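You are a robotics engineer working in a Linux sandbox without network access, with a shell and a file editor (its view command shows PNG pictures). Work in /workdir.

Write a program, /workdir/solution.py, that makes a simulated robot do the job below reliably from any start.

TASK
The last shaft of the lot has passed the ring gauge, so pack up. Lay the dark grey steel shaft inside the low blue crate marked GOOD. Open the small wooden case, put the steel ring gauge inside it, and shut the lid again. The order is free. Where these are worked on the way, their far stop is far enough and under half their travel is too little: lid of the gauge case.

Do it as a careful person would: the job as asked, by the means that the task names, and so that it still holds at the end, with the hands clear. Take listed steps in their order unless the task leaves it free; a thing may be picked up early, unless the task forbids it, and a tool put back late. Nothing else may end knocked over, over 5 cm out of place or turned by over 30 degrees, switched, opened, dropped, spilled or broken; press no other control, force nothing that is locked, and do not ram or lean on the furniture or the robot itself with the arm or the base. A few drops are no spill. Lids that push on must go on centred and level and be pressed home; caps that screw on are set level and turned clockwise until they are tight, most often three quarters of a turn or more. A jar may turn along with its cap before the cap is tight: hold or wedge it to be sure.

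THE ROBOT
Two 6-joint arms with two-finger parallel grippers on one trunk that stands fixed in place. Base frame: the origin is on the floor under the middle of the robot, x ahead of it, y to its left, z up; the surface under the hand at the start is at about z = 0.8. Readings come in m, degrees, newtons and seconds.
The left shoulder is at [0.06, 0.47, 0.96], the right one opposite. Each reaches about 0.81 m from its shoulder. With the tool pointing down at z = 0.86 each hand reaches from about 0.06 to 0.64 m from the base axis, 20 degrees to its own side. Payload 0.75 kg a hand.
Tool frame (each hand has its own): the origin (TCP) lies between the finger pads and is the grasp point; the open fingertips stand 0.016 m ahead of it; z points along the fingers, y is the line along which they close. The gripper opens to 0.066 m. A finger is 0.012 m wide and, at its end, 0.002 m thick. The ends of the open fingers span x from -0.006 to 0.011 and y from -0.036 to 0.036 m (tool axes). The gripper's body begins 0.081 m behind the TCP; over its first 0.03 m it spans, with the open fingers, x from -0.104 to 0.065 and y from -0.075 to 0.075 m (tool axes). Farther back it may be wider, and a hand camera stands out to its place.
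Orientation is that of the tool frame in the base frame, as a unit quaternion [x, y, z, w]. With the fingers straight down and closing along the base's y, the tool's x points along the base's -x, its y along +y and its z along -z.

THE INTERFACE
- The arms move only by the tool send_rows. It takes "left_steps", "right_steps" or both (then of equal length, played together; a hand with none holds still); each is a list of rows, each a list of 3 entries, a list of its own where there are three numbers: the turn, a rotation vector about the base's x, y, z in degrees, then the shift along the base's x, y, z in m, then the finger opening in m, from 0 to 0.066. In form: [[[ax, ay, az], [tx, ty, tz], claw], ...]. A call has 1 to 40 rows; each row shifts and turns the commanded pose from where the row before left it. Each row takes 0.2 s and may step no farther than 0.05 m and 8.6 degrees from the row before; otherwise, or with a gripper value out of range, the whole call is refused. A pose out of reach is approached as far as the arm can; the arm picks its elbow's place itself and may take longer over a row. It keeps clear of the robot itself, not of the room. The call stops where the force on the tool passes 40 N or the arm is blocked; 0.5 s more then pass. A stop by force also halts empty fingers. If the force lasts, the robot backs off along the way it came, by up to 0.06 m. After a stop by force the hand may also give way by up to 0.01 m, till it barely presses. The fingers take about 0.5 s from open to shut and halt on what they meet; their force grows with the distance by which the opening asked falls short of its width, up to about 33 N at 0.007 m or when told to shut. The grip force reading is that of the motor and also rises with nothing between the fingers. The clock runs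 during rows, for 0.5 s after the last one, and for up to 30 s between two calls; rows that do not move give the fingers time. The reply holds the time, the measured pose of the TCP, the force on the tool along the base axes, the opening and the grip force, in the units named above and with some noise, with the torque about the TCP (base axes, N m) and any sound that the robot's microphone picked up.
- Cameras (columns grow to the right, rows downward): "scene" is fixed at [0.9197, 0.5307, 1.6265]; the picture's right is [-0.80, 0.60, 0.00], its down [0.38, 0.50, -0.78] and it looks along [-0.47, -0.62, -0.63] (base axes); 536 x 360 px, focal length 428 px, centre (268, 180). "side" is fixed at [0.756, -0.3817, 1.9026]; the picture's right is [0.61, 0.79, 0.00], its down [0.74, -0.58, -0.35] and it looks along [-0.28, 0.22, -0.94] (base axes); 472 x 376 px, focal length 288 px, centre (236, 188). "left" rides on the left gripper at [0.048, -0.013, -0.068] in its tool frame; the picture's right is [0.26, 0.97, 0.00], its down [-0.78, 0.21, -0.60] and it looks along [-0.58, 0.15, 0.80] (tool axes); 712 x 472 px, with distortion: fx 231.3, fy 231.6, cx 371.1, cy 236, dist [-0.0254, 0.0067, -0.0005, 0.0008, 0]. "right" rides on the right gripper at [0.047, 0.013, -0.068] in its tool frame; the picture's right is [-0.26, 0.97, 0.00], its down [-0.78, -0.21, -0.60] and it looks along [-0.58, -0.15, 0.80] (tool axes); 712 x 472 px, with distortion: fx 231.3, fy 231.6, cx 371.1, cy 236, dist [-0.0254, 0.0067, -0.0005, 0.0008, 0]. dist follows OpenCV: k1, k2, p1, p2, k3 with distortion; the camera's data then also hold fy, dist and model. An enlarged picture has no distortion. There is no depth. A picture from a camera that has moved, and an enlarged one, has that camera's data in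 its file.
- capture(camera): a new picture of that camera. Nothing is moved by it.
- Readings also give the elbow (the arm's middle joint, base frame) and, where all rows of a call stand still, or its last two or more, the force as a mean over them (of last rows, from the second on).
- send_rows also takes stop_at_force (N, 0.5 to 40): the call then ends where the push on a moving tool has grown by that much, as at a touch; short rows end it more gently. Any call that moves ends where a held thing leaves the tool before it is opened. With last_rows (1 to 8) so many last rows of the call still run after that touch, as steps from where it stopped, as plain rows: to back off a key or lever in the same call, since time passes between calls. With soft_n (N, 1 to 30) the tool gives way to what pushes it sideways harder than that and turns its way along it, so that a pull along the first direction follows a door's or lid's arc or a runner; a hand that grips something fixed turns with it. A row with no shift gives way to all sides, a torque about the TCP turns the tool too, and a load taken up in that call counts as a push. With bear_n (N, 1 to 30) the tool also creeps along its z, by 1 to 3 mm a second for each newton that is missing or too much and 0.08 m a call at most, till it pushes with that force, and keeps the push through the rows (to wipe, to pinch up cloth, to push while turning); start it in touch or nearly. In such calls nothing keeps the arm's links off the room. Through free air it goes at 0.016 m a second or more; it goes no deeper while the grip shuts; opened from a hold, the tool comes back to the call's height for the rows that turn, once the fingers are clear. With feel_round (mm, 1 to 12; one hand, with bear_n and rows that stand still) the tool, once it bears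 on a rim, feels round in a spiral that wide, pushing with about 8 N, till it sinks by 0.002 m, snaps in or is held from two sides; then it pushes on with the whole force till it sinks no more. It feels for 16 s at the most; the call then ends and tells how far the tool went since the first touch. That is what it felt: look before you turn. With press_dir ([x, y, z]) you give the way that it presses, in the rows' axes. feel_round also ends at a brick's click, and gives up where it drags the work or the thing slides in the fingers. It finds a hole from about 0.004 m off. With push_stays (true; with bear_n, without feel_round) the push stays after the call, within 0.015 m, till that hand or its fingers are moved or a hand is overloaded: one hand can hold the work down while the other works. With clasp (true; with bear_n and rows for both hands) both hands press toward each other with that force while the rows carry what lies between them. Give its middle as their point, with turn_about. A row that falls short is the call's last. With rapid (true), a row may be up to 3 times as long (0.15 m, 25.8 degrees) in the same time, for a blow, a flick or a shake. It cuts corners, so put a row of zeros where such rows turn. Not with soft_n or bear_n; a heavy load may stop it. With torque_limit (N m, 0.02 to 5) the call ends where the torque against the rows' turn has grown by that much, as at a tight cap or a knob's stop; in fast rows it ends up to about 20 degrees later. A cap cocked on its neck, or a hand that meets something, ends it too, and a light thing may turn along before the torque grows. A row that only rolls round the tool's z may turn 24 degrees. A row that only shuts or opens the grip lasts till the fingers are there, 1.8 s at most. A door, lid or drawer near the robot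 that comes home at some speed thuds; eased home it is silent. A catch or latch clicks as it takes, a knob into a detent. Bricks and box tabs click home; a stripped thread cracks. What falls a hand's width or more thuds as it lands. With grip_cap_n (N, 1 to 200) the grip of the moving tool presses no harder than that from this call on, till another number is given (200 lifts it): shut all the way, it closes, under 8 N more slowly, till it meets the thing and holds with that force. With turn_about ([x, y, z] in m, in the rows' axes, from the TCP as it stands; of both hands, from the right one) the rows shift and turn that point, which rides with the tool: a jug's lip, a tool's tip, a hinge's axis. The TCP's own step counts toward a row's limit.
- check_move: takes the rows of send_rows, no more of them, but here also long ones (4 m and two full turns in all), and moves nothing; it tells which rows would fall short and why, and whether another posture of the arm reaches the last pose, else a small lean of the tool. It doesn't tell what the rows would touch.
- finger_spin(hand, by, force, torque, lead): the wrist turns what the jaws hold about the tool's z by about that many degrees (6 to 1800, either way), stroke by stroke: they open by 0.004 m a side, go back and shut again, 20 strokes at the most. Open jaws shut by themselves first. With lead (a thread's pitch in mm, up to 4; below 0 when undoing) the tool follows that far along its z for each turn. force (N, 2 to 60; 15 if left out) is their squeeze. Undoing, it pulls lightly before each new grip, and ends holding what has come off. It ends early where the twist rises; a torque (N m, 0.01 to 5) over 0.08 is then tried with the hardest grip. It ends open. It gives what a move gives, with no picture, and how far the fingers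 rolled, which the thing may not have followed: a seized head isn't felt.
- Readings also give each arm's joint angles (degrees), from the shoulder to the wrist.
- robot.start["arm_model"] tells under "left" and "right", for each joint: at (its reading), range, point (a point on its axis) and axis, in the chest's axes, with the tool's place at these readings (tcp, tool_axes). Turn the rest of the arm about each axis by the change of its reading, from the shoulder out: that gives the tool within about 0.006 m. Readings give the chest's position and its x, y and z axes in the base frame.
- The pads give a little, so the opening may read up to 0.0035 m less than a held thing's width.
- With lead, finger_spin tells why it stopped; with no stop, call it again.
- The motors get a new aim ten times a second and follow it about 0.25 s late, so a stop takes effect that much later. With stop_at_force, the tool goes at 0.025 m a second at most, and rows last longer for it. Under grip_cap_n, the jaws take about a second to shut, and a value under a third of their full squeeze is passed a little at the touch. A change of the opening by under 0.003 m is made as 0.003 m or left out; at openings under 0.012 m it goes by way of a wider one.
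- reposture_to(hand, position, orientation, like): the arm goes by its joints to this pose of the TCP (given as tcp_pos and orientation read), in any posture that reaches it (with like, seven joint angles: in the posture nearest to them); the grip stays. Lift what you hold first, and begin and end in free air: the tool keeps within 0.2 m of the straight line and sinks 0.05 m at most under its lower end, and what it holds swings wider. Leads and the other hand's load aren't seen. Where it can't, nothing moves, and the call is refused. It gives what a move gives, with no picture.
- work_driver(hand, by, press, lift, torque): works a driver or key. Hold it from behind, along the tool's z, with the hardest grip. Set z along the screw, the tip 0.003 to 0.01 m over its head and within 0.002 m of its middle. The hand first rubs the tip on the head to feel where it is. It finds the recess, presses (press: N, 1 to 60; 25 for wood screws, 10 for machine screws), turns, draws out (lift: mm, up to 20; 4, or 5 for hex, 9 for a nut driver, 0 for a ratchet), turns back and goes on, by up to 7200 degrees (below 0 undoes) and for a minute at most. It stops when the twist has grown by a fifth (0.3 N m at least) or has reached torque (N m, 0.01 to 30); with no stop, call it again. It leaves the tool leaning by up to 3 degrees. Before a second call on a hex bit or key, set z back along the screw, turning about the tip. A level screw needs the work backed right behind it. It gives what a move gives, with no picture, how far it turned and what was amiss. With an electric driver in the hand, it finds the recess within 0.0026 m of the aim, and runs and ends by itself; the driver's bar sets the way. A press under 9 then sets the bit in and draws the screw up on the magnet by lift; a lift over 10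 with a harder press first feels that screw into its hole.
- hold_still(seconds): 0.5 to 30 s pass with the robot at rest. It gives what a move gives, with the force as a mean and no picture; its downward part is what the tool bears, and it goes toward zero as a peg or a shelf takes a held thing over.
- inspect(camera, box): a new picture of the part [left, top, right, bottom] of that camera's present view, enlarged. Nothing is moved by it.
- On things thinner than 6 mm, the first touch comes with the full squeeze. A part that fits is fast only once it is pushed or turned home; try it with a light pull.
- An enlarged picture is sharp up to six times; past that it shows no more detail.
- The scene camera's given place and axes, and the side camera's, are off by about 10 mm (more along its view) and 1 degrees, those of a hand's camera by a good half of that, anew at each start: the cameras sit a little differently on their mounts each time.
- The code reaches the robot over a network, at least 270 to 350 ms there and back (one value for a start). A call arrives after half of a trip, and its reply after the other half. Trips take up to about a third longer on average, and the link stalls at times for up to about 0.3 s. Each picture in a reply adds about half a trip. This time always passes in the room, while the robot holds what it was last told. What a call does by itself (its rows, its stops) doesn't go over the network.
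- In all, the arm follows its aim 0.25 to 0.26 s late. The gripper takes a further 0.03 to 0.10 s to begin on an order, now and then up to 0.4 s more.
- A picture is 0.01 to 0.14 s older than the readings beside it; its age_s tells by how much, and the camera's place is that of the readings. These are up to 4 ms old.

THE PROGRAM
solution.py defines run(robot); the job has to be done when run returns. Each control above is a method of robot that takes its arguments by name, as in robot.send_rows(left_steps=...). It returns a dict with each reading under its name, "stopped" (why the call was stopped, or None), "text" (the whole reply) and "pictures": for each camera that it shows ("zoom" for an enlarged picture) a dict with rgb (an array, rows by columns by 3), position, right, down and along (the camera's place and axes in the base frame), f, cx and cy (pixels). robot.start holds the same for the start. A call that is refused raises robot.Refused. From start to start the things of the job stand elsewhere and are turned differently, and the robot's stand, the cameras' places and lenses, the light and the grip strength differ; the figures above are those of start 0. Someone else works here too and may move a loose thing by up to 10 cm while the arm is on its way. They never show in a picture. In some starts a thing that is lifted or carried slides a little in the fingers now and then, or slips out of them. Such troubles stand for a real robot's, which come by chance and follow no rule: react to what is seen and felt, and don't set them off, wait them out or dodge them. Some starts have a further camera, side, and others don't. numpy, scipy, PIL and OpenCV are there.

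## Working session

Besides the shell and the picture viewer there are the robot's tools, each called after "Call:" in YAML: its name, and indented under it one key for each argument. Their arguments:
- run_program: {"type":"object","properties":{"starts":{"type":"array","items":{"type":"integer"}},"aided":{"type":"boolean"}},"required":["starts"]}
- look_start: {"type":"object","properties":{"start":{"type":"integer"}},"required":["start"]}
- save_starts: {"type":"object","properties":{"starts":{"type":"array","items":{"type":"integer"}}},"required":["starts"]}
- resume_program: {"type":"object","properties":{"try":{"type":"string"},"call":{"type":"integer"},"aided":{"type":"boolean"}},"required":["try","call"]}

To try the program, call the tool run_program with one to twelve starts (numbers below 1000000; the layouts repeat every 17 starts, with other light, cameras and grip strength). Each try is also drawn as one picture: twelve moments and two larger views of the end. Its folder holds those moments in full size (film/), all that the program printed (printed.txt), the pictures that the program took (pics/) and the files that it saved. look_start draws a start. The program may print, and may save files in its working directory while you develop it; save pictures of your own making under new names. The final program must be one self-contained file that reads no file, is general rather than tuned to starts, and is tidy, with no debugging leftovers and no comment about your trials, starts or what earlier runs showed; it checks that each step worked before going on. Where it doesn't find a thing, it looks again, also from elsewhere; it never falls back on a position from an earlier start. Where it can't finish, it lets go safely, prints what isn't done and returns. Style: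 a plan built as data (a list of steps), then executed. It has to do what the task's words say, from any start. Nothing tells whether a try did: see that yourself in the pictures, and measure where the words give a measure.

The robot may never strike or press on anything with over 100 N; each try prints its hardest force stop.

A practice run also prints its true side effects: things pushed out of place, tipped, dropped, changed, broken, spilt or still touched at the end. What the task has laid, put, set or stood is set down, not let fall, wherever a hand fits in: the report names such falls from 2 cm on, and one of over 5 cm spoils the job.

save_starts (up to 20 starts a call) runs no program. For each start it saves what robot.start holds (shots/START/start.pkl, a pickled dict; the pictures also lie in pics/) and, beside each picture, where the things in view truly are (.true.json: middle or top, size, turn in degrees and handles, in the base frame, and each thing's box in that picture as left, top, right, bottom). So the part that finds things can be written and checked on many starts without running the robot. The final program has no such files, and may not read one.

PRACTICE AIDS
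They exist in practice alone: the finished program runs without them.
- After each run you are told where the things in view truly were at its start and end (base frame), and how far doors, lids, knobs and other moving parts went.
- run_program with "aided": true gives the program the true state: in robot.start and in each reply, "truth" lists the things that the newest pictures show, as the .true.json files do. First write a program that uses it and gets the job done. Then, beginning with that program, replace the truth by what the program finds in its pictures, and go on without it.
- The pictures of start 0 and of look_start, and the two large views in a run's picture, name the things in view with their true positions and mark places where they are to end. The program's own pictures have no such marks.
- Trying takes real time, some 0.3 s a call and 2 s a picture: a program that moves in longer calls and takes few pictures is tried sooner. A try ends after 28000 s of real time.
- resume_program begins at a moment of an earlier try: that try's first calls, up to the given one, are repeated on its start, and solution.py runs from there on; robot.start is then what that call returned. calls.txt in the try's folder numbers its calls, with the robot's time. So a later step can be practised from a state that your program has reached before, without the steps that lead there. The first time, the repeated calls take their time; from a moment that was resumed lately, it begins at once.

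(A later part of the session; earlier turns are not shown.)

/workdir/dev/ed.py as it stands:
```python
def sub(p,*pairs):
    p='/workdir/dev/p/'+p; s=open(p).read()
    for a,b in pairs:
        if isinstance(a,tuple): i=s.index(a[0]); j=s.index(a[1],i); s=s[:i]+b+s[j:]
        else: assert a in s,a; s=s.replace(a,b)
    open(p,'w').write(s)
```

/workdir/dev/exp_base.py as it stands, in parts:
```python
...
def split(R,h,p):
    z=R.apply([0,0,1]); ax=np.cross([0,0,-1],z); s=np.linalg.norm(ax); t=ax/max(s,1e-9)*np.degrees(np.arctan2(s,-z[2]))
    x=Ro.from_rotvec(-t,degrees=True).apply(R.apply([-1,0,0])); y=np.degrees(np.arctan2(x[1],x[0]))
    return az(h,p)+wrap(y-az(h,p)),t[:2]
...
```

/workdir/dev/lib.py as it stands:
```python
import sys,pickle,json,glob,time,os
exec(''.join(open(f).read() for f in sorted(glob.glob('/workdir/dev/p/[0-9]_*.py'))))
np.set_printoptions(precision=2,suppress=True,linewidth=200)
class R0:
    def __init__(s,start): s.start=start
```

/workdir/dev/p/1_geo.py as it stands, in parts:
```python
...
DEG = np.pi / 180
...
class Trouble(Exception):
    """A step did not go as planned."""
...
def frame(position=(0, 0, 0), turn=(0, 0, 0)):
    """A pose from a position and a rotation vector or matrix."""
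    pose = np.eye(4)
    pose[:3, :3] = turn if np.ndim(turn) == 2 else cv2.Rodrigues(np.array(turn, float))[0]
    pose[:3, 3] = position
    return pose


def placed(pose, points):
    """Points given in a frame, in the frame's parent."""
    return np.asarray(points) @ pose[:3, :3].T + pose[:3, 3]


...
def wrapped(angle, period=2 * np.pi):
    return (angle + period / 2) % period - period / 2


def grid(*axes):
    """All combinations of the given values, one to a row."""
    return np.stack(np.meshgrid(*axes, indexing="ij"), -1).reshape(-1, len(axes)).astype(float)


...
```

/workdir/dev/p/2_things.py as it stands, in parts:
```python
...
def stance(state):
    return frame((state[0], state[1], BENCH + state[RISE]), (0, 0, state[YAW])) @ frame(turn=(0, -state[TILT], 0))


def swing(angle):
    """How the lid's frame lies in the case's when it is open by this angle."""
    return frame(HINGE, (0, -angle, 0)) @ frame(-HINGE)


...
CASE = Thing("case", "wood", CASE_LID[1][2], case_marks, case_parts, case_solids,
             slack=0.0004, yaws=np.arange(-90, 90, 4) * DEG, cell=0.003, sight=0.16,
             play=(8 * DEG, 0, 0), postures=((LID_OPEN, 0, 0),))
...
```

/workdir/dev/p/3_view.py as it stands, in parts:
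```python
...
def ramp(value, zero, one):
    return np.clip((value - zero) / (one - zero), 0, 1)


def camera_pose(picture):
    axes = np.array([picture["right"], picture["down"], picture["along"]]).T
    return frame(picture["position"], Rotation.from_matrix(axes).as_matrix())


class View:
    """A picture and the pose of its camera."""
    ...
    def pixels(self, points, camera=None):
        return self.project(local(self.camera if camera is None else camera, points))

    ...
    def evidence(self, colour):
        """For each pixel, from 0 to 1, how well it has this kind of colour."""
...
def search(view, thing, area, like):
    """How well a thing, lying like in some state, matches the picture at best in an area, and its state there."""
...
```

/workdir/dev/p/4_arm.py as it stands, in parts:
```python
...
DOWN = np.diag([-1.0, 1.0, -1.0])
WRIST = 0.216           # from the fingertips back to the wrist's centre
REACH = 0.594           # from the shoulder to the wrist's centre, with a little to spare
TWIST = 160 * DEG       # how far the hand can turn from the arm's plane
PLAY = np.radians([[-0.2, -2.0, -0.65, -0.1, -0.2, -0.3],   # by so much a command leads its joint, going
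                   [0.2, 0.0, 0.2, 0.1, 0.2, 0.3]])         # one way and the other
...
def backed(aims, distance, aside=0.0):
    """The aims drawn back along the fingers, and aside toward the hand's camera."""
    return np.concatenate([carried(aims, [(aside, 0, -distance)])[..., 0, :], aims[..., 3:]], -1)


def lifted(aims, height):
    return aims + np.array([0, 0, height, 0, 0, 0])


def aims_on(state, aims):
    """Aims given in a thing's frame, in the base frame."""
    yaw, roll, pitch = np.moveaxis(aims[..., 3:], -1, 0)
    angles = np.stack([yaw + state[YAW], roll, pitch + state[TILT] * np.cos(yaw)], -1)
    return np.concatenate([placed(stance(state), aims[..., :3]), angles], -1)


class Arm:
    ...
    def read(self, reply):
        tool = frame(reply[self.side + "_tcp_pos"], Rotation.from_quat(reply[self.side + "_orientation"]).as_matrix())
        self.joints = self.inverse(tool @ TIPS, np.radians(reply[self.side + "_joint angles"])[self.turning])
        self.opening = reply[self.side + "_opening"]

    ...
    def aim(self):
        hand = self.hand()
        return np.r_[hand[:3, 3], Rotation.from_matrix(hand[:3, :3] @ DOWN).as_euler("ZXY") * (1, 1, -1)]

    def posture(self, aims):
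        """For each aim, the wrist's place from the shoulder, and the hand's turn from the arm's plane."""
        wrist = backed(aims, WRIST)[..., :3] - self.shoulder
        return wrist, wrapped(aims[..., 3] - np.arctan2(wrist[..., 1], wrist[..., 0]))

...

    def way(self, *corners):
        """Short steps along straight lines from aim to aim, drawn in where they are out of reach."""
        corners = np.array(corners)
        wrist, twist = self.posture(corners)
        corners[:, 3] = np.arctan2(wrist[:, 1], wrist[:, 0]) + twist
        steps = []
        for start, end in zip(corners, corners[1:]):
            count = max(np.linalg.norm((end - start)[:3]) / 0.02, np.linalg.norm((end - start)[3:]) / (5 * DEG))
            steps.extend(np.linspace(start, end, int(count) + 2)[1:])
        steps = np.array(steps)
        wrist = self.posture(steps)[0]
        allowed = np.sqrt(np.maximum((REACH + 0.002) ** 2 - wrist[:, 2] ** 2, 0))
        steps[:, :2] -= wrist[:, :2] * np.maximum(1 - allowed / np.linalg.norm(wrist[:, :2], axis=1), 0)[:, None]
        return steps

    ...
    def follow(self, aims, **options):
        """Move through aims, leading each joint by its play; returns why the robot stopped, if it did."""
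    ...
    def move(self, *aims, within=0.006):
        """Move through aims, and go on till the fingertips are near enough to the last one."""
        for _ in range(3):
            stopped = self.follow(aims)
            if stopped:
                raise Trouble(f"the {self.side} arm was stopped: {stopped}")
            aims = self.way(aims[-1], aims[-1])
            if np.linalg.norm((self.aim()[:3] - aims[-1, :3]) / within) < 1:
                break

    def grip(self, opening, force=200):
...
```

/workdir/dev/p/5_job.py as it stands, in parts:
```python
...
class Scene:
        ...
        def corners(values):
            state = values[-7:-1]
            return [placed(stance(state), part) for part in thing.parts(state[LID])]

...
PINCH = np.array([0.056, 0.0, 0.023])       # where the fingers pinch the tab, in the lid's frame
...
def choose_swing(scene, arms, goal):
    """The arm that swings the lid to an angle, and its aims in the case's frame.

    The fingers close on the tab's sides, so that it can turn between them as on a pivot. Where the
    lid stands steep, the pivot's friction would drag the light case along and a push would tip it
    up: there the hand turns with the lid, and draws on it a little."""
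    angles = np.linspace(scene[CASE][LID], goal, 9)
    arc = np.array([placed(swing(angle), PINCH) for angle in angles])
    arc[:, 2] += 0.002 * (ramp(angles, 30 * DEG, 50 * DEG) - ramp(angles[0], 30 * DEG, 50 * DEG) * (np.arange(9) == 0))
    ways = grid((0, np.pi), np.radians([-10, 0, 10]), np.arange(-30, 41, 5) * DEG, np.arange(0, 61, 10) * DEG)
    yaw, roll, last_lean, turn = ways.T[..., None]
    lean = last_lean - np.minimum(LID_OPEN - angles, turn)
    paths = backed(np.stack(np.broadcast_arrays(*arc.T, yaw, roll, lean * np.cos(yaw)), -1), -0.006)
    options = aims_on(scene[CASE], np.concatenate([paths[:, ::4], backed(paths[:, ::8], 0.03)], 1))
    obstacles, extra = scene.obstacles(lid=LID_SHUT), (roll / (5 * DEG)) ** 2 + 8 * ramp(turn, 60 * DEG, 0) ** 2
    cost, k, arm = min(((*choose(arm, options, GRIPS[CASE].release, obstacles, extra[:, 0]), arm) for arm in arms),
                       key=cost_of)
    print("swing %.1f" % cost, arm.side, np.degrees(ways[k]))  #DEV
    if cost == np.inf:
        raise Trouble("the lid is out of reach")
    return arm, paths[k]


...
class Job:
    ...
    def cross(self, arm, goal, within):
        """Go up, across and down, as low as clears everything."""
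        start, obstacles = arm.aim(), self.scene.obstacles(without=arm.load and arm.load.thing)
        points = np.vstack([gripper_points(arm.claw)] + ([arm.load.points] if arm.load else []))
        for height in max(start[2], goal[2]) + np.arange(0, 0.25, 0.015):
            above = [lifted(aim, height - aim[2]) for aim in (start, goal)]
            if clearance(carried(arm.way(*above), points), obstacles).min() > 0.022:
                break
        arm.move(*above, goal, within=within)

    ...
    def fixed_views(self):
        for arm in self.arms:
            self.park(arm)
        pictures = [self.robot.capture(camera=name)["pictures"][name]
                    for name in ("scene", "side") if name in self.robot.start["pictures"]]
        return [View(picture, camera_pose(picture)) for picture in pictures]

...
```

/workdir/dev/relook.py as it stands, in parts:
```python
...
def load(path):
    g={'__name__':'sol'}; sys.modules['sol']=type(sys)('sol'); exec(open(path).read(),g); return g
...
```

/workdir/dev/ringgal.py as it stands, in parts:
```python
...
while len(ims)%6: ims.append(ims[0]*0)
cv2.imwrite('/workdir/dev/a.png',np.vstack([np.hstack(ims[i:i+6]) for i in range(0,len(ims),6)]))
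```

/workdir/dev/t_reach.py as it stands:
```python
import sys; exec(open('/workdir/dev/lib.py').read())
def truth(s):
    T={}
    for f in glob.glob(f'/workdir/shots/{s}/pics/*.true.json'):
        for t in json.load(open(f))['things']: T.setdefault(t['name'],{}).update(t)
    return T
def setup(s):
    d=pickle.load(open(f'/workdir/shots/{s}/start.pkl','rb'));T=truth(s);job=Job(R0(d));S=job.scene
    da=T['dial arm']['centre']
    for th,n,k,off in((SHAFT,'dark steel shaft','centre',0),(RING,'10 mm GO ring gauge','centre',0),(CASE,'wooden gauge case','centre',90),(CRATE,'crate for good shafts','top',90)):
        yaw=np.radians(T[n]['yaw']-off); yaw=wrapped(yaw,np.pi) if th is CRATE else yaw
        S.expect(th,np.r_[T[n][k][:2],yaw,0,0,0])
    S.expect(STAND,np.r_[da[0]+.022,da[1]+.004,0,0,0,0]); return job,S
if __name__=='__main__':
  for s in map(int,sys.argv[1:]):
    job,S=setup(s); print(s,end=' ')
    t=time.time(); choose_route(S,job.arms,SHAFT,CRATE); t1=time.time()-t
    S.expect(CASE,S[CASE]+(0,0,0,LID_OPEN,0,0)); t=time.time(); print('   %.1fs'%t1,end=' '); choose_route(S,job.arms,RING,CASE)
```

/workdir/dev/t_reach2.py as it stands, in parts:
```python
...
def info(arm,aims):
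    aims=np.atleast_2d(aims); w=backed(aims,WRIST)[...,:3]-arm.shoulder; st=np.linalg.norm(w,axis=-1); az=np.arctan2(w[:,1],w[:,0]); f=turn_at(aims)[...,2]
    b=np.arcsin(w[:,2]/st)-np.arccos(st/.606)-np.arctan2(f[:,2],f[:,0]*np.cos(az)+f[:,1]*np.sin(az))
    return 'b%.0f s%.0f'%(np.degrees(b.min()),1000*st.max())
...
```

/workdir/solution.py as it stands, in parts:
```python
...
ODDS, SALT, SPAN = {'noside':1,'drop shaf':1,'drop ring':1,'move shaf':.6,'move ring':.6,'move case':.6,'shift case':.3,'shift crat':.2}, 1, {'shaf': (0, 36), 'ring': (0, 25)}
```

```bash
cd /workdir; ls shots/5/pics; grep -n "swing\|STEP\|!\|lid" runs/021_start209/out.txt | cut -c1-220 | head -70; python3 - <<'E'
import json,glob
for s in range(17):
    T={}
    for f in glob.glob(f'/workdir/shots/{s}/pics/*.true.json'):
        for t in json.load(open(f))['things']: T.setdefault(t['name'],{}).update(t)
    c=T['wooden gauge case']; print(s,c['centre'],c['yaw']-90)
E
```

```text
000_left.json
000_left.png
000_left.true.json
000_right.json
000_right.png
000_right.true.json
000_scene.json
000_scene.png
000_scene.true.json
000_side.json
000_side.png
000_side.true.json
1:STEP look over the bench
15:STEP lay the shaft in the crate
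54:STEP open the case
60:M#11_1 r case free 0.00 at [ 163. -377.] yaw 352.0 lid 104.0 off [-272. -450.] -142.0 truelid -0.0 dz 0.2
64:M#12_1 r case free 0.00 at [ 235. -390.] yaw 64.0 lid 104.0 off [-200. -463.] -70.0 truelid -0.0 dz 0.2
67:M#13_1 r case free 0.55 at [420.5  34.6] yaw 223.9 lid 0.0 off [-14.5 -38.4] 89.9 truelid -0.0 dz -3.3
69:M#13_2 r case free 0.23 at [418.8  98.7] yaw 106.1 lid 104.0 off [-16.2  25.7] -27.9 truelid -0.0 dz 5.5
70:M#13_3 r case free 0.57 at [422.1  36.4] yaw 403.8 lid 0.0 off [-12.9 -36.6] -90.2 truelid -0.0 dz -2.0
74:M#14_1 l case free 1.00 at [441.3  72. ] yaw 136.2 lid -0.0 off [ 6.3 -1. ] 2.2 truelid -0.0 dz -0.5
76:M#14_2 l case free 0.21 at [428.1  39.4] yaw 183.6 lid 104.3 off [ -6.9 -33.6] 49.6 truelid -0.0 dz -8.6
77:M#14_3 l case free 0.83 at [442.   69.2] yaw 317.9 lid -0.0 off [ 7.  -3.8] -176.1 truelid -0.0 dz -0.1
78:swing 6.0 left [180.   0. -15.  40.]
80:   ! left hand out of reach, approached as far as the arm can: row 20 (row 20: the arm can't take that pose from this posture; short by 0.004 m and 4.0 degrees)
83:M#15_1 l case stay 0.97 at [440.8  72.5] yaw 134.8 lid -0.0 off [ 5.8 -0.5] 0.8 truelid -0.0 dz -5.2
85:M#16_1 l case stay 0.97 at [441.1  72.2] yaw 134.5 lid -0.0 off [ 6.1 -0.8] 0.5 truelid -0.0 dz -0.1
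89:  t123 c48 l -> [408 106 842 | 315 0 55] e [-0.5  0.7 -3.2] F [ -1   4 -12] op 27.9  case [435.  74. 810.] -136.0 lid 10.0 
90:  t124 c49 l -> [413 100 864 | 315 0 55] e [-0.2  0.5  0.7] F [ -3   1 -12] op 27.9  case [435.  74. 810.] -136.0 lid 24.5 
91:  t126 c50 l -> [422 91 883 | 315 0 55] e [-0.4  1.1 -1.1] F [ -3   0 -12] op 27.7  case [436.  73. 810.] -136.0 lid 36.3 
92:  t127 c51 l -> [434 79 900 | 315 0 55] e [-0.6 -1.   1.4] F [-8 10 -2] op 27.9  case [435.  72. 811.] -136.0 lid 51.2 
93:  t129 c52 l -> [448 65 911 | 315 0 54] e [ 0.2 -0.3  0.4] F [-14  10   1] op 27.7  case [437.  72. 810.] -136.0 lid 62.8 
95:   ! left hand out of reach, approached as far as the arm can: row 2 (row 2: the arm can't take that pose from this posture; short by 0.01 m and 6.0 degrees)
96:  t130 c53 l -> [463 50 917 | 315 0 41] e [-6.3 -4.8 12.5] F [-13  10   1] op 27.6  case [432.  68. 815.] -138.0 lid 81.7 
97:   ! left hand out of reach, approached as far as the arm can: row 1 (row 1: the arm can't take that pose from this posture; short by 0.004 m and 5.0 degrees)
98:  t131 c54 l -> [478 35 918 | 315 0 28] e [-22.6   9.6  11.4] F [-13  10   0] op 27.6  case [430.  68. 814.] -138.0 lid 81.5 
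99:   ! left hand out of reach, approached as far as the arm can: row 1 (row 1: the arm can't take that pose from this posture; short by 0.03 m and 6.0 degrees)
100:  t132 c55 l -> [493 19 913 | 315 0 15] e [-38.9  23.4  15. ] F [-14   9   1] op 27.6  case [429.  67. 814.] -138.0 lid 81.1 
106:M#17_1 l case stay 0.56 at [435.1  70.3] yaw 132.1 lid 97.5 off [6.1 3.3] 0.1 truelid 79.2 dz 0.2
107:M#17_2 l case free 0.56 at [435.5  70.8] yaw 132.0 lid 97.1 off [6.5 3.8] 0.0 truelid 79.2 dz 0.3
109:M#17_3 l case free 0.13 at [510.5   1.7] yaw 131.9 lid 124.6 off [ 81.5 -65.3] -0.1 truelid 79.2 dz -4.7
111:M#17_4 l case free 0.58 at [439.8  65.5] yaw 131.3 lid 0.0 off [10.8 -1.5] -0.7 truelid 79.2 dz 7.9
112:M#17_5 l case free 0.47 at [437.7  66.2] yaw 311.7 lid -0.0 off [ 8.7 -0.8] 179.7 truelid 79.2 dz 7.4
117:M#19_1 l case stay 0.95 at [434.7  71. ] yaw 132.1 lid 79.8 off [5.7 4. ] 0.1 truelid 79.2 dz -0.1
118:swing 3.1 left [180.   0. -20.  60.]
122:M#20_1 l case stay 0.86 at [434.5  71.7] yaw 132.1 lid 79.6 off [5.5 4.7] 0.1 truelid 79.2 dz -0.7
124:M#21_1 l case stay 0.84 at [434.5  71.7] yaw 132.1 lid 79.6 off [5.5 4.7] 0.1 truelid 79.2 dz 0.1
125:M#21_2 l case free 0.83 at [434.2  71.5] yaw 132.1 lid 79.5 off [5.2 4.5] 0.1 truelid 79.2 dz 0.0
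127:M#21_3 l case free 0.15 at [464.9 -49.9] yaw 192.1 lid 68.1 off [  35.9 -116.9] 60.1 truelid 79.2 dz -12.0
130:  t172 c73 l -> [461 43 918 | 312 0 41] e [-0.   0.9 -1.9] F [-13  14  -2] op 27.7  case [429.  68. 810.] -138.0 lid 82.1 
131:  t173 c74 l -> [464 39 918 | 312 0 38] e [-0.2 -0.1 -1.4] F [-14  16  -4] op 27.7  case [429.  67. 811.] -138.0 lid 85.5 
132:  t174 c75 l -> [468 35 918 | 312 0 35] e [0.  0.2 0.9] F [-15  15  -3] op 27.7  case [429.  67. 812.] -139.0 lid 89.8 
133:  t176 c76 l -> [471 31 918 | 312 0 32] e [ 0.7 -0.6  0.2] F [-14  17  -4] op 27.7  case [430.  66. 811.] -138.0 lid 92.2 
134:  t177 c77 l -> [474 27 917 | 312 0 29] e [-0.1  0.6 -0.3] F [-17  16  -3] op 27.7  case [429.  67. 811.] -139.0 lid 94.6 
135:  t178 c78 l -> [478 24 916 | 312 0 26] e [-0.2 -0.2 -0.1] F [-18  19  -5] op 27.7  case [429.  66. 811.] -139.0 lid 98.1 
136:  t179 c79 l -> [481 20 915 | 312 0 23] e [-0.3 -0.3 -1. ] F [-19  20  -5] op 27.7  case [430.  66. 811.] -139.0 lid 100.4 
137:  t181 c80 l -> [484 16 914 | 312 0 20] e [ 0.5 -0.3  0.2] F [-21  22  -6] op 27.7  case [430.  65. 811.] -138.0 lid 104.0 
142:M#22_1 l case stay 1.00 at [434.2  71.3] yaw 132.4 lid 107.7 off [4.2 6.3] 0.4 truelid 105.0 dz -0.7
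143:STEP put the ring gauge in the case
198:STEP shut the case
200:M#30_1 l case stay 0.99 at [426.1  68.5] yaw 131.6 lid 107.9 off [-3.9  3.5] -0.4 truelid 105.0 dz -1.0
201:swing 6.1 left [180.   0. -20.  30.]
206:M#31_1 l case stay 0.85 at [425.6  69.6] yaw 131.6 lid 107.2 off [-4.4  4.6] -0.4 truelid 105.0 dz 1.1
207:M#31_2 l case free 0.88 at [429.   67.5] yaw 131.5 lid 105.1 off [-1.   2.5] -0.5 truelid 105.0 dz 1.4
209:M#31_3 l case free 0.15 at [484.5 -28.3] yaw 106.0 lid 102.7 off [ 54.5 -93.3] -26.0 truelid 105.0 dz 5.8
212:M#32_1 l case stay 0.85 at [425.7  69.7] yaw 131.6 lid 106.8 off [-4.3  4.7] -0.4 truelid 105.0 dz -0.3
217:  t309 c132 l -> [465 25 917 | 312 0 29] e [-0.3  0.1 -5.3] F [ 18 -20  -1] op 27.7  case [431.  65. 810.] -138.0 lid 91.8 
220:  t311 c133 l -> [450 42 918 | 312 0 43] e [0.4 0.3 2.4] F [ 15 -16  -3] op 27.7  case [431.  66. 814.] -138.0 lid 84.7 
223:  t312 c134 l -> [436 59 913 | 312 0 50] e [ 0.2 -0.4  1.7] F [ 13 -13  -5] op 27.7  case [426.  73. 812.] -137.0 lid 74.4 
226:  t314 c135 l -> [422 74 903 | 312 0 50] e [0.6 1.5 3.4] F [ 13 -12  -5] op 27.7  case [420.  83. 810.] -137.0 lid 64.1 
228:  t316 c136 l -> [410 87 887 | 312 0 50] e [3.8 0.9 8.1] F [  7 -10   1] op 27.6  case [421.  82. 814.] -137.0 lid 47.1 
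231:  t317 c137 l -> [401 98 867 | 312 0 50] e [-2.6 -0.1 -6. ] F [ 1 -2  4] op 27.9  case [426.  69. 810.] -138.0 lid 25.3 
232:  t319 c138 l -> [394 105 846 | 312 0 50] e [-1.1 -1.5 -0.9] F [ 4 -4  7] op 27.9  case [426.  69. 810.] -139.0 lid 14.5 
233:  t320 c139 l -> [392 108 823 | 312 0 50] e [ 0.9  1.8 -0.6] F [ 3 -4  7] op 27.6  case [429.  71. 810.] -139.0 lid 0.3 
237:   ! left hand out of reach, approached as far as the arm can: row 5 (row 5: the arm can't take that pose from this posture; short by 0.013 m and 2.0 degrees)
239:   ! left hand out of reach, approached as far as the arm can: row 1 (row 1: the arm can't take that pose from this posture; short by 0.007 m and 4.0 degrees)
241:   ! left hand out of reach, approached as far as the arm can: row 1 (row 1: the arm can't take that pose from this posture; short by 0.006 m and 5.0 degrees)
244:M#33_1 l case stay 0.98 at [427.2  72.9] yaw 131.2 lid 0.0 off [-1.8  0.9] 0.2 truelid -0.0 dz 2.0
245:M#33_2 l case free 0.88 at [426.6  72.2] yaw 311.2 lid -0.0 off [-2.4  0.2] -179.8 truelid -0.0 dz 2.0
246:STEP draw the hands back
247:   ! left hand out of reach, approached as far as the arm can: row 1 (row 1: the arm can't take that pose from this posture; short by 0.025 m and 1.0 degrees)
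249:   ! left hand out of reach, approached as far as the arm can: row 1 (row 1: the arm can't take that pose from this posture; short by 0.023 m and 3.0 degrees)
0 [0.286, 0.154, 0.81] 70.0
1 [0.442, 0.23, 0.81] 6.0
2 [0.328, 0.037, 0.81] -8.0
3 [0.36, 0.191, 0.81] -162.0
4 [0.319, 0.117, 0.81] -121.0
5 [0.435, 0.073, 0.81] -226.0
6 [0.344, 0.173, 0.81] -35.0
7 [0.284, 0.087, 0.81] -106.0
8 [0.361, 0.133, 0.81] -106.0
9 [0.373, 0.077, 0.81] 56.0
10 [0.391, 0.254, 0.81] -177.0
11 [0.454, 0.127, 0.81] -23.0
12 [0.425, 0.103, 0.81] 40.0
13 [0.335, 0.191, 0.81] -24.0
14 [0.445, 0.122, 0.81] -172.0
15 [0.454, 0.189, 0.81] -214.0
16 [0.462, 0.221, 0.81] -141.0
```

View /workdir/shots/5/pics/000_side.png

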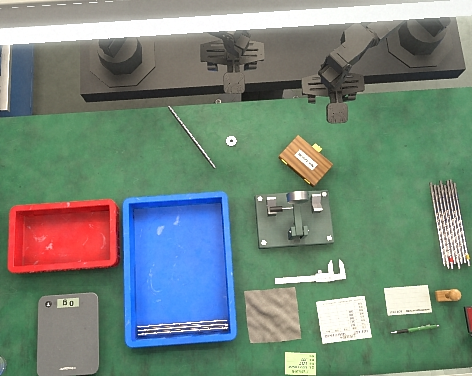

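```bash
cd /workdir; export OMP_NUM_THREADS=1 OPENBLAS_NUM_THREADS=1; cat > /tmp/a.py <<'E'
import sys; sys.argv=sys.argv[:1]; exec(open('/workdir/dev/t_reach2.py').read())
for s in (5,15,10,11):
  job,S=setup(s); arm=job.arms[0]; print(s)
  for ang in np.linspace(0,104,9):
    o='%3.0f'%ang
    for lean in (range(-55,1,5) if s!=11 else range(-5,51,5)):
        a=backed(np.r_[placed(swing(ang*DEG),PINCH),np.pi,0,-lean*DEG],-0.006)
        o+=' %d:%s'%(lean,info(arm,aims_on(S[CASE],a)).replace(' s','/')[1:])
    print(o)
E
python3 /tmp/a.py
```

```text
5
  0 -55:-26/319 -50:-17/329 -45:-9/342 -40:-0/356 -35:8/371 -30:16/388 -25:25/405 -20:32/423 -15:40/441 -10:48/459 -5:56/477 0:63/496
 13 -55:-22/322 -50:-13/333 -45:-4/347 -40:4/362 -35:12/378 -30:20/394 -25:28/412 -20:36/430 -15:44/448 -10:52/466 -5:59/485 0:67/503
 26 -55:-17/331 -50:-8/344 -45:0/358 -40:8/373 -35:17/389 -30:25/407 -25:33/424 -20:41/442 -15:48/461 -10:56/479 -5:64/497 0:71/515
 39 -55:-13/346 -50:-4/359 -45:5/374 -40:13/389 -35:21/406 -30:29/424 -25:37/441 -20:45/460 -15:53/478 -10:60/496 -5:68/514 0:76/532
 52 -55:-8/365 -50:0/378 -45:9/393 -40:17/409 -35:25/426 -30:33/444 -25:41/462 -20:49/480 -15:57/498 -10:65/517 -5:73/535 0:82/553
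 65 -55:-4/386 -50:4/400 -45:12/415 -40:21/432 -35:29/449 -30:37/466 -25:45/484 -20:53/502 -15:62/521 -10:70/539 -5:79/557 0:88/575
 78 -55:-1/409 -50:7/423 -45:16/438 -40:24/454 -35:32/471 -30:41/489 -25:49/507 -20:57/525 -15:66/544 -10:75/562 -5:85/580 0:97/598
 91 -55:1/432 -50:10/446 -45:18/461 -40:27/477 -35:35/494 -30:44/511 -25:52/529 -20:61/548 -15:71/566 -10:81/584 -5:95/602 0:nan/620
104 -55:3/453 -50:12/467 -45:20/482 -40:29/498 -35:38/515 -30:47/532 -25:56/550 -20:65/568 -15:76/587 -10:92/605 -5:nan/623 0:nan/641
15
  0 -55:-34/256 -50:-24/267 -45:-15/280 -40:-6/294 -35:2/309 -30:10/326 -25:18/343 -20:26/361 -15:34/379 -10:41/397 -5:48/416 0:55/434
 13 -55:-28/259 -50:-19/271 -45:-10/285 -40:-1/300 -35:7/316 -30:15/333 -25:23/351 -20:31/369 -15:38/387 -10:45/405 -5:52/423 0:59/441
 26 -55:-23/269 -50:-14/282 -45:-5/296 -40:4/312 -35:12/328 -30:20/346 -25:27/364 -20:35/382 -15:42/400 -10:49/419 -5:57/437 0:64/455
 39 -55:-18/284 -50:-9/298 -45:-0/313 -40:8/329 -35:16/346 -30:24/363 -25:32/382 -20:39/400 -15:47/418 -10:54/436 -5:61/454 0:68/472
 52 -55:-13/303 -50:-4/317 -45:4/333 -40:12/349 -35:20/366 -30:28/384 -25:36/402 -20:43/421 -15:51/439 -10:58/457 -5:65/475 0:72/493
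 65 -55:-9/325 -50:-1/339 -45:7/355 -40:16/372 -35:24/389 -30:32/407 -25:39/425 -20:47/443 -15:54/461 -10:62/480 -5:69/498 0:77/515
 78 -55:-7/348 -50:2/362 -45:10/378 -40:18/394 -35:26/412 -30:34/430 -25:42/448 -20:50/466 -15:58/484 -10:65/502 -5:73/520 0:81/538
 91 -55:-5/371 -50:4/385 -45:12/400 -40:20/417 -35:29/434 -30:37/452 -25:45/470 -20:53/488 -15:61/506 -10:69/525 -5:77/543 0:85/560
104 -55:-3/392 -50:5/406 -45:14/421 -40:22/437 -35:30/454 -30:38/472 -25:47/490 -20:55/508 -15:63/527 -10:72/545 -5:80/563 0:90/581
10
  0 -55:-7/251 -50:-1/254 -45:4/260 -40:9/267 -35:14/275 -30:19/285 -25:24/296 -20:29/307 -15:34/320 -10:38/332 -5:43/346 0:48/359
 13 -55:-2/251 -50:3/257 -45:9/263 -40:14/272 -35:19/281 -30:24/291 -25:29/303 -20:33/315 -15:38/327 -10:43/340 -5:48/353 0:52/367
 26 -55:1/256 -50:7/263 -45:13/271 -40:18/280 -35:23/290 -30:28/302 -25:33/314 -20:38/326 -15:42/339 -10:47/352 -5:52/365 0:57/379
 39 -55:4/264 -50:10/272 -45:16/281 -40:21/292 -35:27/303 -30:32/315 -25:37/328 -20:42/341 -15:46/354 -10:51/367 -5:56/381 0:61/394
 52 -55:5/275 -50:12/284 -45:18/294 -40:24/306 -35:29/318 -30:34/330 -25:40/344 -20:45/357 -15:50/371 -10:54/385 -5:59/398 0:64/412
 65 -55:5/288 -50:12/298 -45:19/309 -40:25/321 -35:31/334 -30:36/347 -25:42/361 -20:47/375 -15:52/389 -10:57/403 -5:62/417 0:68/431
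 78 -55:5/302 -50:12/312 -45:19/324 -40:25/337 -35:31/350 -30:37/364 -25:43/378 -20:48/393 -15:54/407 -10:59/422 -5:65/436 0:70/450
 91 -55:4/316 -50:11/327 -45:18/339 -40:25/352 -35:31/366 -30:37/380 -25:43/395 -20:49/409 -15:55/424 -10:61/439 -5:66/454 0:72/469
104 -55:2/329 -50:10/341 -45:17/353 -40:24/366 -35:31/380 -30:37/395 -25:43/410 -20:49/425 -15:55/440 -10:61/455 -5:67/470 0:73/485
11
  0 -5:92/598 0:81/580 5:71/563 10:62/545 15:53/528 20:45/511 25:37/494 30:29/478 35:21/463 40:13/449 45:5/435 50:-4/424
 13 -5:95/598 0:83/581 5:73/563 10:64/546 15:56/528 20:48/511 25:40/494 30:32/478 35:24/462 40:16/447 45:7/434 50:-1/421
 26 -5:95/594 0:84/577 5:75/559 10:66/542 15:58/525 20:50/507 25:42/490 30:34/474 35:26/458 40:18/442 45:10/428 50:1/415
 39 -5:93/586 0:84/569 5:75/552 10:67/534 15:59/517 20:51/500 25:43/483 30:35/466 35:27/449 40:19/434 45:11/419 50:3/406
 52 -5:91/574 0:83/557 5:75/540 10:67/523 15:59/506 20:51/489 25:44/471 30:36/454 35:28/438 40:21/422 45:13/407 50:4/394
 65 -5:89/559 0:81/543 5:73/526 10:66/509 15:59/492 20:51/474 25:44/457 30:36/440 35:29/424 40:21/408 45:13/393 50:5/378
 78 -5:86/541 0:79/525 5:72/508 10:65/491 15:57/474 20:50/457 25:43/440 30:36/423 35:29/407 40:21/391 45:13/375 50:5/361
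 91 -5:83/521 0:76/505 5:69/489 10:63/472 15:56/455 20:49/438 25:42/421 30:35/404 35:28/388 40:20/372 45:13/357 50:5/342
104 -5:80/500 0:73/484 5:67/468 10:60/451 15:54/434 20:47/417 25:40/401 30:33/384 35:26/368 40:19/352 45:11/337 50:3/323<string>:5: RuntimeWarning: invalid value encountered in arccos
```

```bash
cd /workdir; export OMP_NUM_THREADS=1 OPENBLAS_NUM_THREADS=1; cp -r dev/p dev/p_v2; python3 - <<'E'
exec(open('/workdir/dev/ed.py').read())
sub('4_arm.py',
("""REACH = 0.594           # from the shoulder to the wrist's centre, with a little to spare
TWIST = 160 * DEG       # how far the hand can turn from the arm's plane
""","""SPAN = 0.606            # the upper arm and the forearm, which are about equally long
REACH = 0.594           # from the shoulder to the wrist's centre, with a little to spare
TWIST = 160 * DEG       # how far the hand may turn on the wrist
BEND = 8 * DEG          # a wrist that is bent less than this makes the forearm roll over
ROLL = 100 * DEG        # how far the forearm may roll
"""),
(('    def posture(self, aims):','    def way(self'),'''    def wrist(self, aims):
        """For each aim, the wrist's place from the shoulder, and the direction of the arm's plane."""
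        wrist = backed(aims, WRIST)[..., :3] - self.shoulder
        return wrist, np.arctan2(wrist[..., 1], wrist[..., 0])

    def strain(self, aims):
        """How awkward each aim is for this arm; infinite where it is out of reach."""
        flat = np.reshape(aims, (-1, 6))
        wrist, azimuth = self.wrist(flat)
        stretch = np.linalg.norm(wrist, axis=1)
        droop = np.arccos(np.minimum(stretch / SPAN, 1)) - np.arcsin(wrist[:, 2] / stretch)
        forearm = Rotation.from_euler("ZY", np.c_[azimuth, droop])
        fingers = Rotation.from_euler("ZXY", flat[:, 3:] * (1, 1, -1) + (0, 0, np.pi / 2))
        roll, bend, twist = np.abs((forearm.inv() * fingers).as_euler("XYX")).T
        cost = ((np.hypot(flat[:, 4], flat[:, 5]) / (25 * DEG)) ** 2 + 5 * ramp(stretch, 0.54, REACH) ** 3
                + 3 * ramp(bend, 2.5 * BEND, BEND) ** 2 + 0.3 * (twist / TWIST) ** 2)
        reached = (stretch < REACH) & (roll < ROLL) & (bend > BEND) & (twist < TWIST)
        return np.where(reached, cost, np.inf).reshape(np.shape(aims)[:-1])

'''),
("""        wrist, twist = self.posture(corners)
        corners[:, 3] = np.arctan2(wrist[:, 1], wrist[:, 0]) + twist
""","""        azimuth = self.wrist(corners)[1]
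        corners[:, 3] = azimuth + wrapped(corners[:, 3] - azimuth)
"""),
("wrist = self.posture(steps)[0]","wrist = self.wrist(steps)[0]"),
("""            if np.linalg.norm((self.aim()[:3] - aims[-1, :3]) / within) < 1:
                break
""","""            miss = self.aim()[:3] - aims[-1, :3]
            if np.linalg.norm(miss / within) < 1:
                return
        if np.linalg.norm(miss) > 0.04:
            raise Trouble(f"the {self.side} hand did not get there")

    def unroll(self):
        \"\"\"If the forearm has rolled over, go up into free air and take the usual posture again.\"\"\"
        if abs(self.joints[3]) > ROLL + 20 * DEG:
            self.follow([lifted(self.aim(), 0.12)])
            goal = frame(self.aim()[:3], DOWN)
            self.read(self.robot.reposture_to(
                hand=self.side, position=goal[:3, 3].tolist(), orientation=Rotation.from_matrix(DOWN).as_quat().tolist(),
                like=self.robot.start[self.side + "_joint angles"]))
            self.lead = np.zeros(6)
"""))
sub('5_job.py',
("""        start, obstacles = arm.aim(), self.scene.obstacles(without=arm.load and arm.load.thing)
""","""        arm.unroll()
        start, obstacles = arm.aim(), self.scene.obstacles(without=arm.load and arm.load.thing)
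"""),
("np.arange(0, 61, 10) * DEG)\n    yaw, roll","np.arange(0, 61, 5) * DEG)\n    yaw, roll"))
E
python3 - <<'E'
import sys; sys.argv=['x']; exec(open('/workdir/dev/t_reach.py').read().split("if __name__")[0])
st,log=pickle.load(open('runs/020_start123456/log.pkl','rb')); job=Job(R0(st)); a=job.arms[1]
for i in (13,17,19,22):
    rep=log[i][2]
    if 'right_joint angles' not in rep: continue
    a.read(rep); flat=a.aim()[None]; wrist,azimuth=a.wrist(flat); stretch=np.linalg.norm(wrist,axis=1)
    droop = np.arccos(np.minimum(stretch / SPAN, 1)) - np.arcsin(wrist[:, 2] / stretch)
    forearm = Rotation.from_euler("ZY", np.c_[azimuth, droop])
    fingers = Rotation.from_euler("ZXY", flat[:, 3:] * (1, 1, -1) + (0, 0, np.pi / 2))
    print(np.degrees((forearm.inv() * fingers).as_euler("XYX")), rep['right_joint angles'][4:], a.strain(flat))
E
(python3 dev/t_reach2.py 0 1 2 3 4 5 6 7 8 > /tmp/r1.txt &  python3 dev/t_reach2.py 9 10 11 12 13 14 15 16 > /tmp/r2.txt; wait); cat /tmp/r1.txt /tmp/r2.txt
```

```text
[[-76.96  16.04 102.69]] [-78.5, 15.7, 103.9] [2.38]
[[-86.72  14.4  111.97]] [-88.9, 14.2, 113.9] [2.74]
[[  1.88  20.87 -33.  ]] [1.6, 20.7, -32.6] [2.69]
[[  4.69  33.42 -38.07]] [4.2, 34.1, -37.6] [3.49]
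 0 | sh r p25 r0 1.1 b19 s325 > cr 2.7 b43 s561 x-38 | swing l b36 s519 lean -25..25 r0 | ri l p20 r0 0.8 b49 s548 > ca 0.7 b29 s339 x0
 1 | sh r p35 r0 2.1 b56 s500 > cr 5.3 b33 s571 x-27 | swing l b42 s561 lean -20..30 r0 | ri l p-10 r0 0.2 b73 s540 > ca 0.2 b69 s491 x7
 2 | sh r p20 r0 0.7 b23 s339 > cr 6.7 b40 s578 x-32 | swing l b54 s565 lean -5..30 r0 | ri r p-10 r0 0.2 b69 s536 > ca 2.2 b69 s560 x7
 3 | sh r p20 r0 0.6 b23 s352 > cr 5.5 b37 s569 x-32 | swing l b42 s529 lean -25..25 r0 | ri l p35 r0 2.5 b35 s561 > ca 2.1 b37 s376 x-0
 4 | sh r p25 r0 1.1 b21 s342 > cr 2.7 b43 s561 x-38 | swing l b65 s515 lean -25..25 r0 | ri r p25 r0 1.0 b39 s522 > ca 1.1 b44 s547 x6
 5 | sh r p10 r0 0.2 b30 s304 > cr 2.8 b44 s555 x-38 | swing l b16 s569 lean -30..-20 r0 | ri l p35 r0 2.6 b35 s563 > ca 2.0 b29 s457 x-0
 6 | sh r p20 r0 0.6 b24 s366 > cr 1.8 b46 s552 x-38 | swing l b36 s524 lean -15..25 r0 | ri l p25 r0 1.8 b47 s562 > ca 1.7 b83 s499 x-0
 7 | sh r p10 r0 0.2 b41 s400 > cr 2.8 b44 s555 x-38 | swing l b51 s544 lean -20..25 r0 | ri r p15 r0 0.4 b50 s520 > ca 0.5 b54 s541 x7
 8 | sh r p20 r0 0.7 b20 s282 > cr 1.8 b46 s552 x-38 | swing l b59 s546 lean -25..25 r0 | ri l p30 r0 1.7 b39 s554 > ca 1.7 b84 s518 x-0
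 9 | sh r p10 r0 0.2 b38 s370 > cr 2.8 b44 s555 x-38 | swing l b59 s570 lean -40..10 r0 | ri r p15 r0 0.4 b44 s477 > RELAY 4.4 b31 s379 x431
10 | sh r p10 r0 0.3 b48 s399 > cr 2.8 b44 s555 x-38 | swing l b24 s542 lean -25..20 r0 | ri r p15 r0 0.5 b53 s526 > RELAY 1.3 b52 s534 x331
11 | sh r p20 r0 0.6 b26 s386 > cr 6.7 b40 s578 x-32 | swing l b19 s546 lean 10..40 r0 | ri r p10 r0 0.2 b46 s461 > RELAY 3.6 b57 s530 x330
12 | sh r p40 r0 2.7 b39 s429 > cr 5.7 b27 s567 x-27 | swing l b80 s554 lean -25..25 r0 | ri l p30 r0 1.9 b62 s555 > ca 1.6 b76 s538 x-0
13 | sh r p45 r0 3.4 b15 s366 > cr 12.5 b28 s588 x-32 | swing l b33 s485 lean -10..30 r0 | ri l p20 r0 0.7 b48 s540 > ca 0.9 b72 s457 x0
14 | sh r p30 r0 1.6 b17 s316 > cr 3.3 b39 s563 x-32 | swing l b28 s580 lean -45..-5 r0 | ri l p40 r0 3.1 b29 s561 > ca 2.5 b38 s459 x-0
15 | sh r p10 r0 0.2 b55 s488 > cr 2.7 b44 s555 x-38 | swing l b18 s563 lean -25..-5 r0 | ri l p15 r0 0.4 b43 s480 > ca 0.5 b37 s425 x7
16 | sh r p10 r0 0.2 b45 s449 > cr 2.8 b44 s555 x-38 | swing l b54 s552 lean -25..15 r0 | ri l p20 r0 0.7 b49 s547 > ca 0.7 b44 s439 x0
```

```bash
cd /workdir; export OMP_NUM_THREADS=1 OPENBLAS_NUM_THREADS=1; cat > /tmp/w.py <<'E'
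import sys; sys.argv=sys.argv[:1]; exec(open('/workdir/dev/t_reach.py').read().split("if __name__")[0])
tiles=[]
def add(name,pic,T):
    v=View(pic,camera_pose(pic)); c=T['wooden gauge case']; st=np.r_[c['centre'][:2],np.radians(c['yaw']-90),0,0,0]
    sc,f=search(v,CASE,CASE.area,np.zeros(6)); e=np.linalg.norm(f[:2]-st[:2])*1000
    u=v.pixels(placed(stance(st),[0,0,.02])).round().astype(int); im=np.pad(pic['rgb'],((40,40),(40,40),(0,0)))[u[1]+10:u[1]+70,u[0]+5:u[0]+75]
    ev=np.pad(v.evidence('wood'),40)[u[1]+10:u[1]+70,u[0]+5:u[0]+75]
    t=cv2.resize(np.hstack([im,np.repeat(ev[...,None]*255,3,2).astype(np.uint8)]),None,fx=1.6,fy=1.6); cv2.putText(t,'%s %.2f %.0f'%(name,sc,e),(2,10),0,.35,(255,0,255)); tiles.append(t)
    return sc,e
res=[]
for r in sorted(glob.glob('/workdir/runs/019*')+glob.glob('/workdir/runs/02[01]*')):
    s=int(r.split('start')[1]); st=pickle.load(open(r+'/log.pkl','rb'))[0]
    res.append((s,*add(str(s),st['pictures']['scene'],truth(s%17))))
for s in range(34):
    st=pickle.load(open(f'/workdir/shots/{s}/start.pkl','rb')); res.append((s,*add(str(s),st['pictures']['scene'],truth(s))))
print(' '.join('%d:%.2f/%.0f'%r for r in res))
while len(tiles)%6: tiles.append(tiles[0]*0)
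cv2.imwrite('/workdir/dev/a.png',np.vstack([np.hstack(tiles[i:i+6]) for i in range(0,len(tiles),6)])[...,::-1])
E
python3 /tmp/w.py
```

```text
106:0.76/21 109:0.89/23 111:0.80/35 113:0.91/4 114:0.79/41 117:0.98/26 118:0.86/3 81:0.85/27 123456:0.81/14 20411:0.96/17 271828:0.91/25 31415:0.95/31 500003:0.92/26 5032:0.79/18 654321:0.82/18 7027:0.81/33 77777:0.96/40 999331:0.95/6 204:0.92/24 205:0.97/20 206:0.94/32 207:0.94/31 208:0.78/21 209:0.45/8 0:0.58/11 1:0.93/18 2:0.90/19 3:0.89/9 4:0.98/17 5:0.90/21 6:0.94/17 7:0.80/36 8:0.74/16 9:0.91/30 10:0.93/2 11:0.94/24 12:0.79/16 13:0.78/17 14:0.93/37 15:0.82/23 16:0.82/13 17:0.95/24 18:0.89/19 19:0.82/8 20:0.92/10 21:0.89/18 22:0.99/6 23:0.77/13 24:0.96/11 25:0.86/3 26:0.78/5 27:0.90/27 28:0.89/14 29:0.87/44 30:0.97/29 31:0.93/4 32:0.60/15 33:0.92/24
```

View /workdir/dev/a.png

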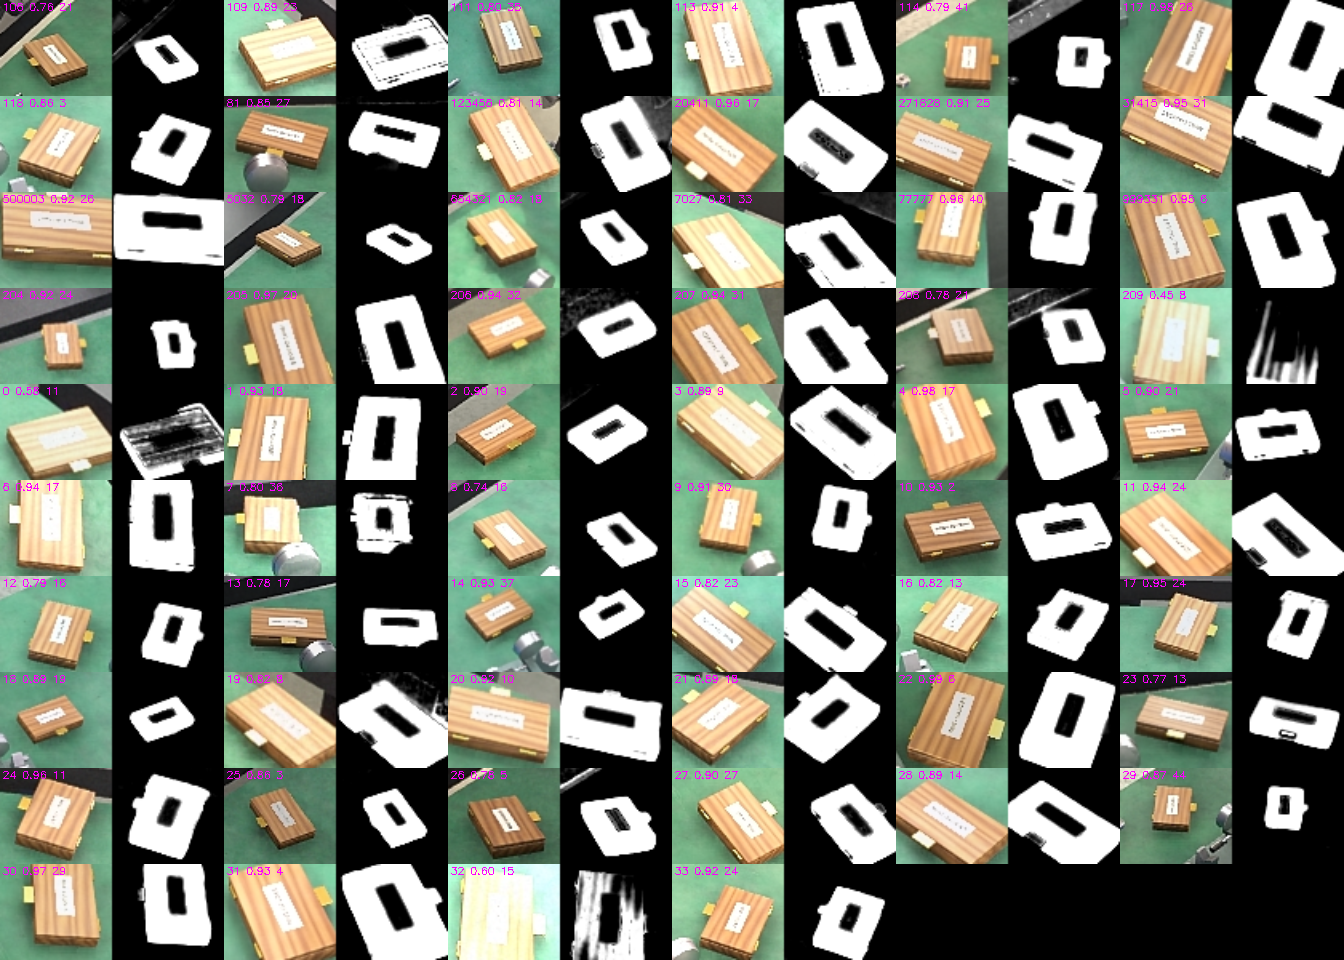

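```bash
cd /workdir; export OMP_NUM_THREADS=1 OPENBLAS_NUM_THREADS=1; cat > /tmp/w2.py <<'E'
import sys; sys.argv=sys.argv[:1]; exec(open('/workdir/dev/t_reach.py').read().split("if __name__")[0])
for s,st in ((209,pickle.load(open('runs/021_start209/log.pkl','rb'))[0]),*[(s,pickle.load(open(f'shots/{s}/start.pkl','rb'))) for s in (0,32,7)]):
    pic=st['pictures']['scene']; T=truth(s%17)
    v=View(pic,camera_pose(pic)); c=T['wooden gauge case']; x=np.r_[c['centre'][:2],np.radians(c['yaw']-90),0,0,0]
    sc,x=search(v,CASE,CASE.area,np.zeros(6))
    u=v.pixels(placed(stance(x),grid((-.03,.03),(-.04,0,.04),[.028]))).round().astype(int)
    print(s,v.rgb[u[:,1],u[:,0]].round().astype(int).tolist(),'max',v.rgb.max((0,1)),np.percentile(v.rgb,99.5,axis=(0,1)))
    u=v.pixels(placed(stance(x),grid((-.08,.08),(-.1,.1),[0]))).round().astype(int); print('   bench',v.rgb[u[:,1],u[:,0]].round().astype(int).tolist())
E
python3 /tmp/w2.py
```

```text
209 [[236, 243, 213], [237, 242, 213], [239, 228, 182], [237, 237, 200], [238, 231, 193], [237, 228, 187]] max [254.14 255.   255.  ] [246.07 252.35 254.99]
   bench [[161, 223, 193], [133, 201, 170], [156, 223, 189], [93, 119, 120]]
0 [[237, 220, 181], [240, 227, 192], [245, 235, 196], [237, 224, 186], [239, 230, 197], [245, 234, 195]] max [254.72 254.48 254.97] [248.8  246.96 250.75]
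   bench [[140, 213, 173], [37, 38, 40], [151, 212, 177], [162, 174, 164]]
32 [[255, 255, 254], [253, 253, 213], [255, 255, 206], [254, 254, 219], [254, 253, 213], [255, 255, 239]] max [255. 255. 255.] [254.99 255.   254.99]Traceback (most recent call last):
  File "/tmp/w2.py", line 8, in <module>
    u=v.pixels(placed(stance(x),grid((-.08,.08),(-.1,.1),[0]))).round().astype(int); print('   bench',v.rgb[u[:,1],u[:,0]].round().astype(int).tolist())
                                                                                                      ~~~~~^^^^^^^^^^^^^^^
IndexError: index 362 is out of bounds for axis 0 with size 360
```

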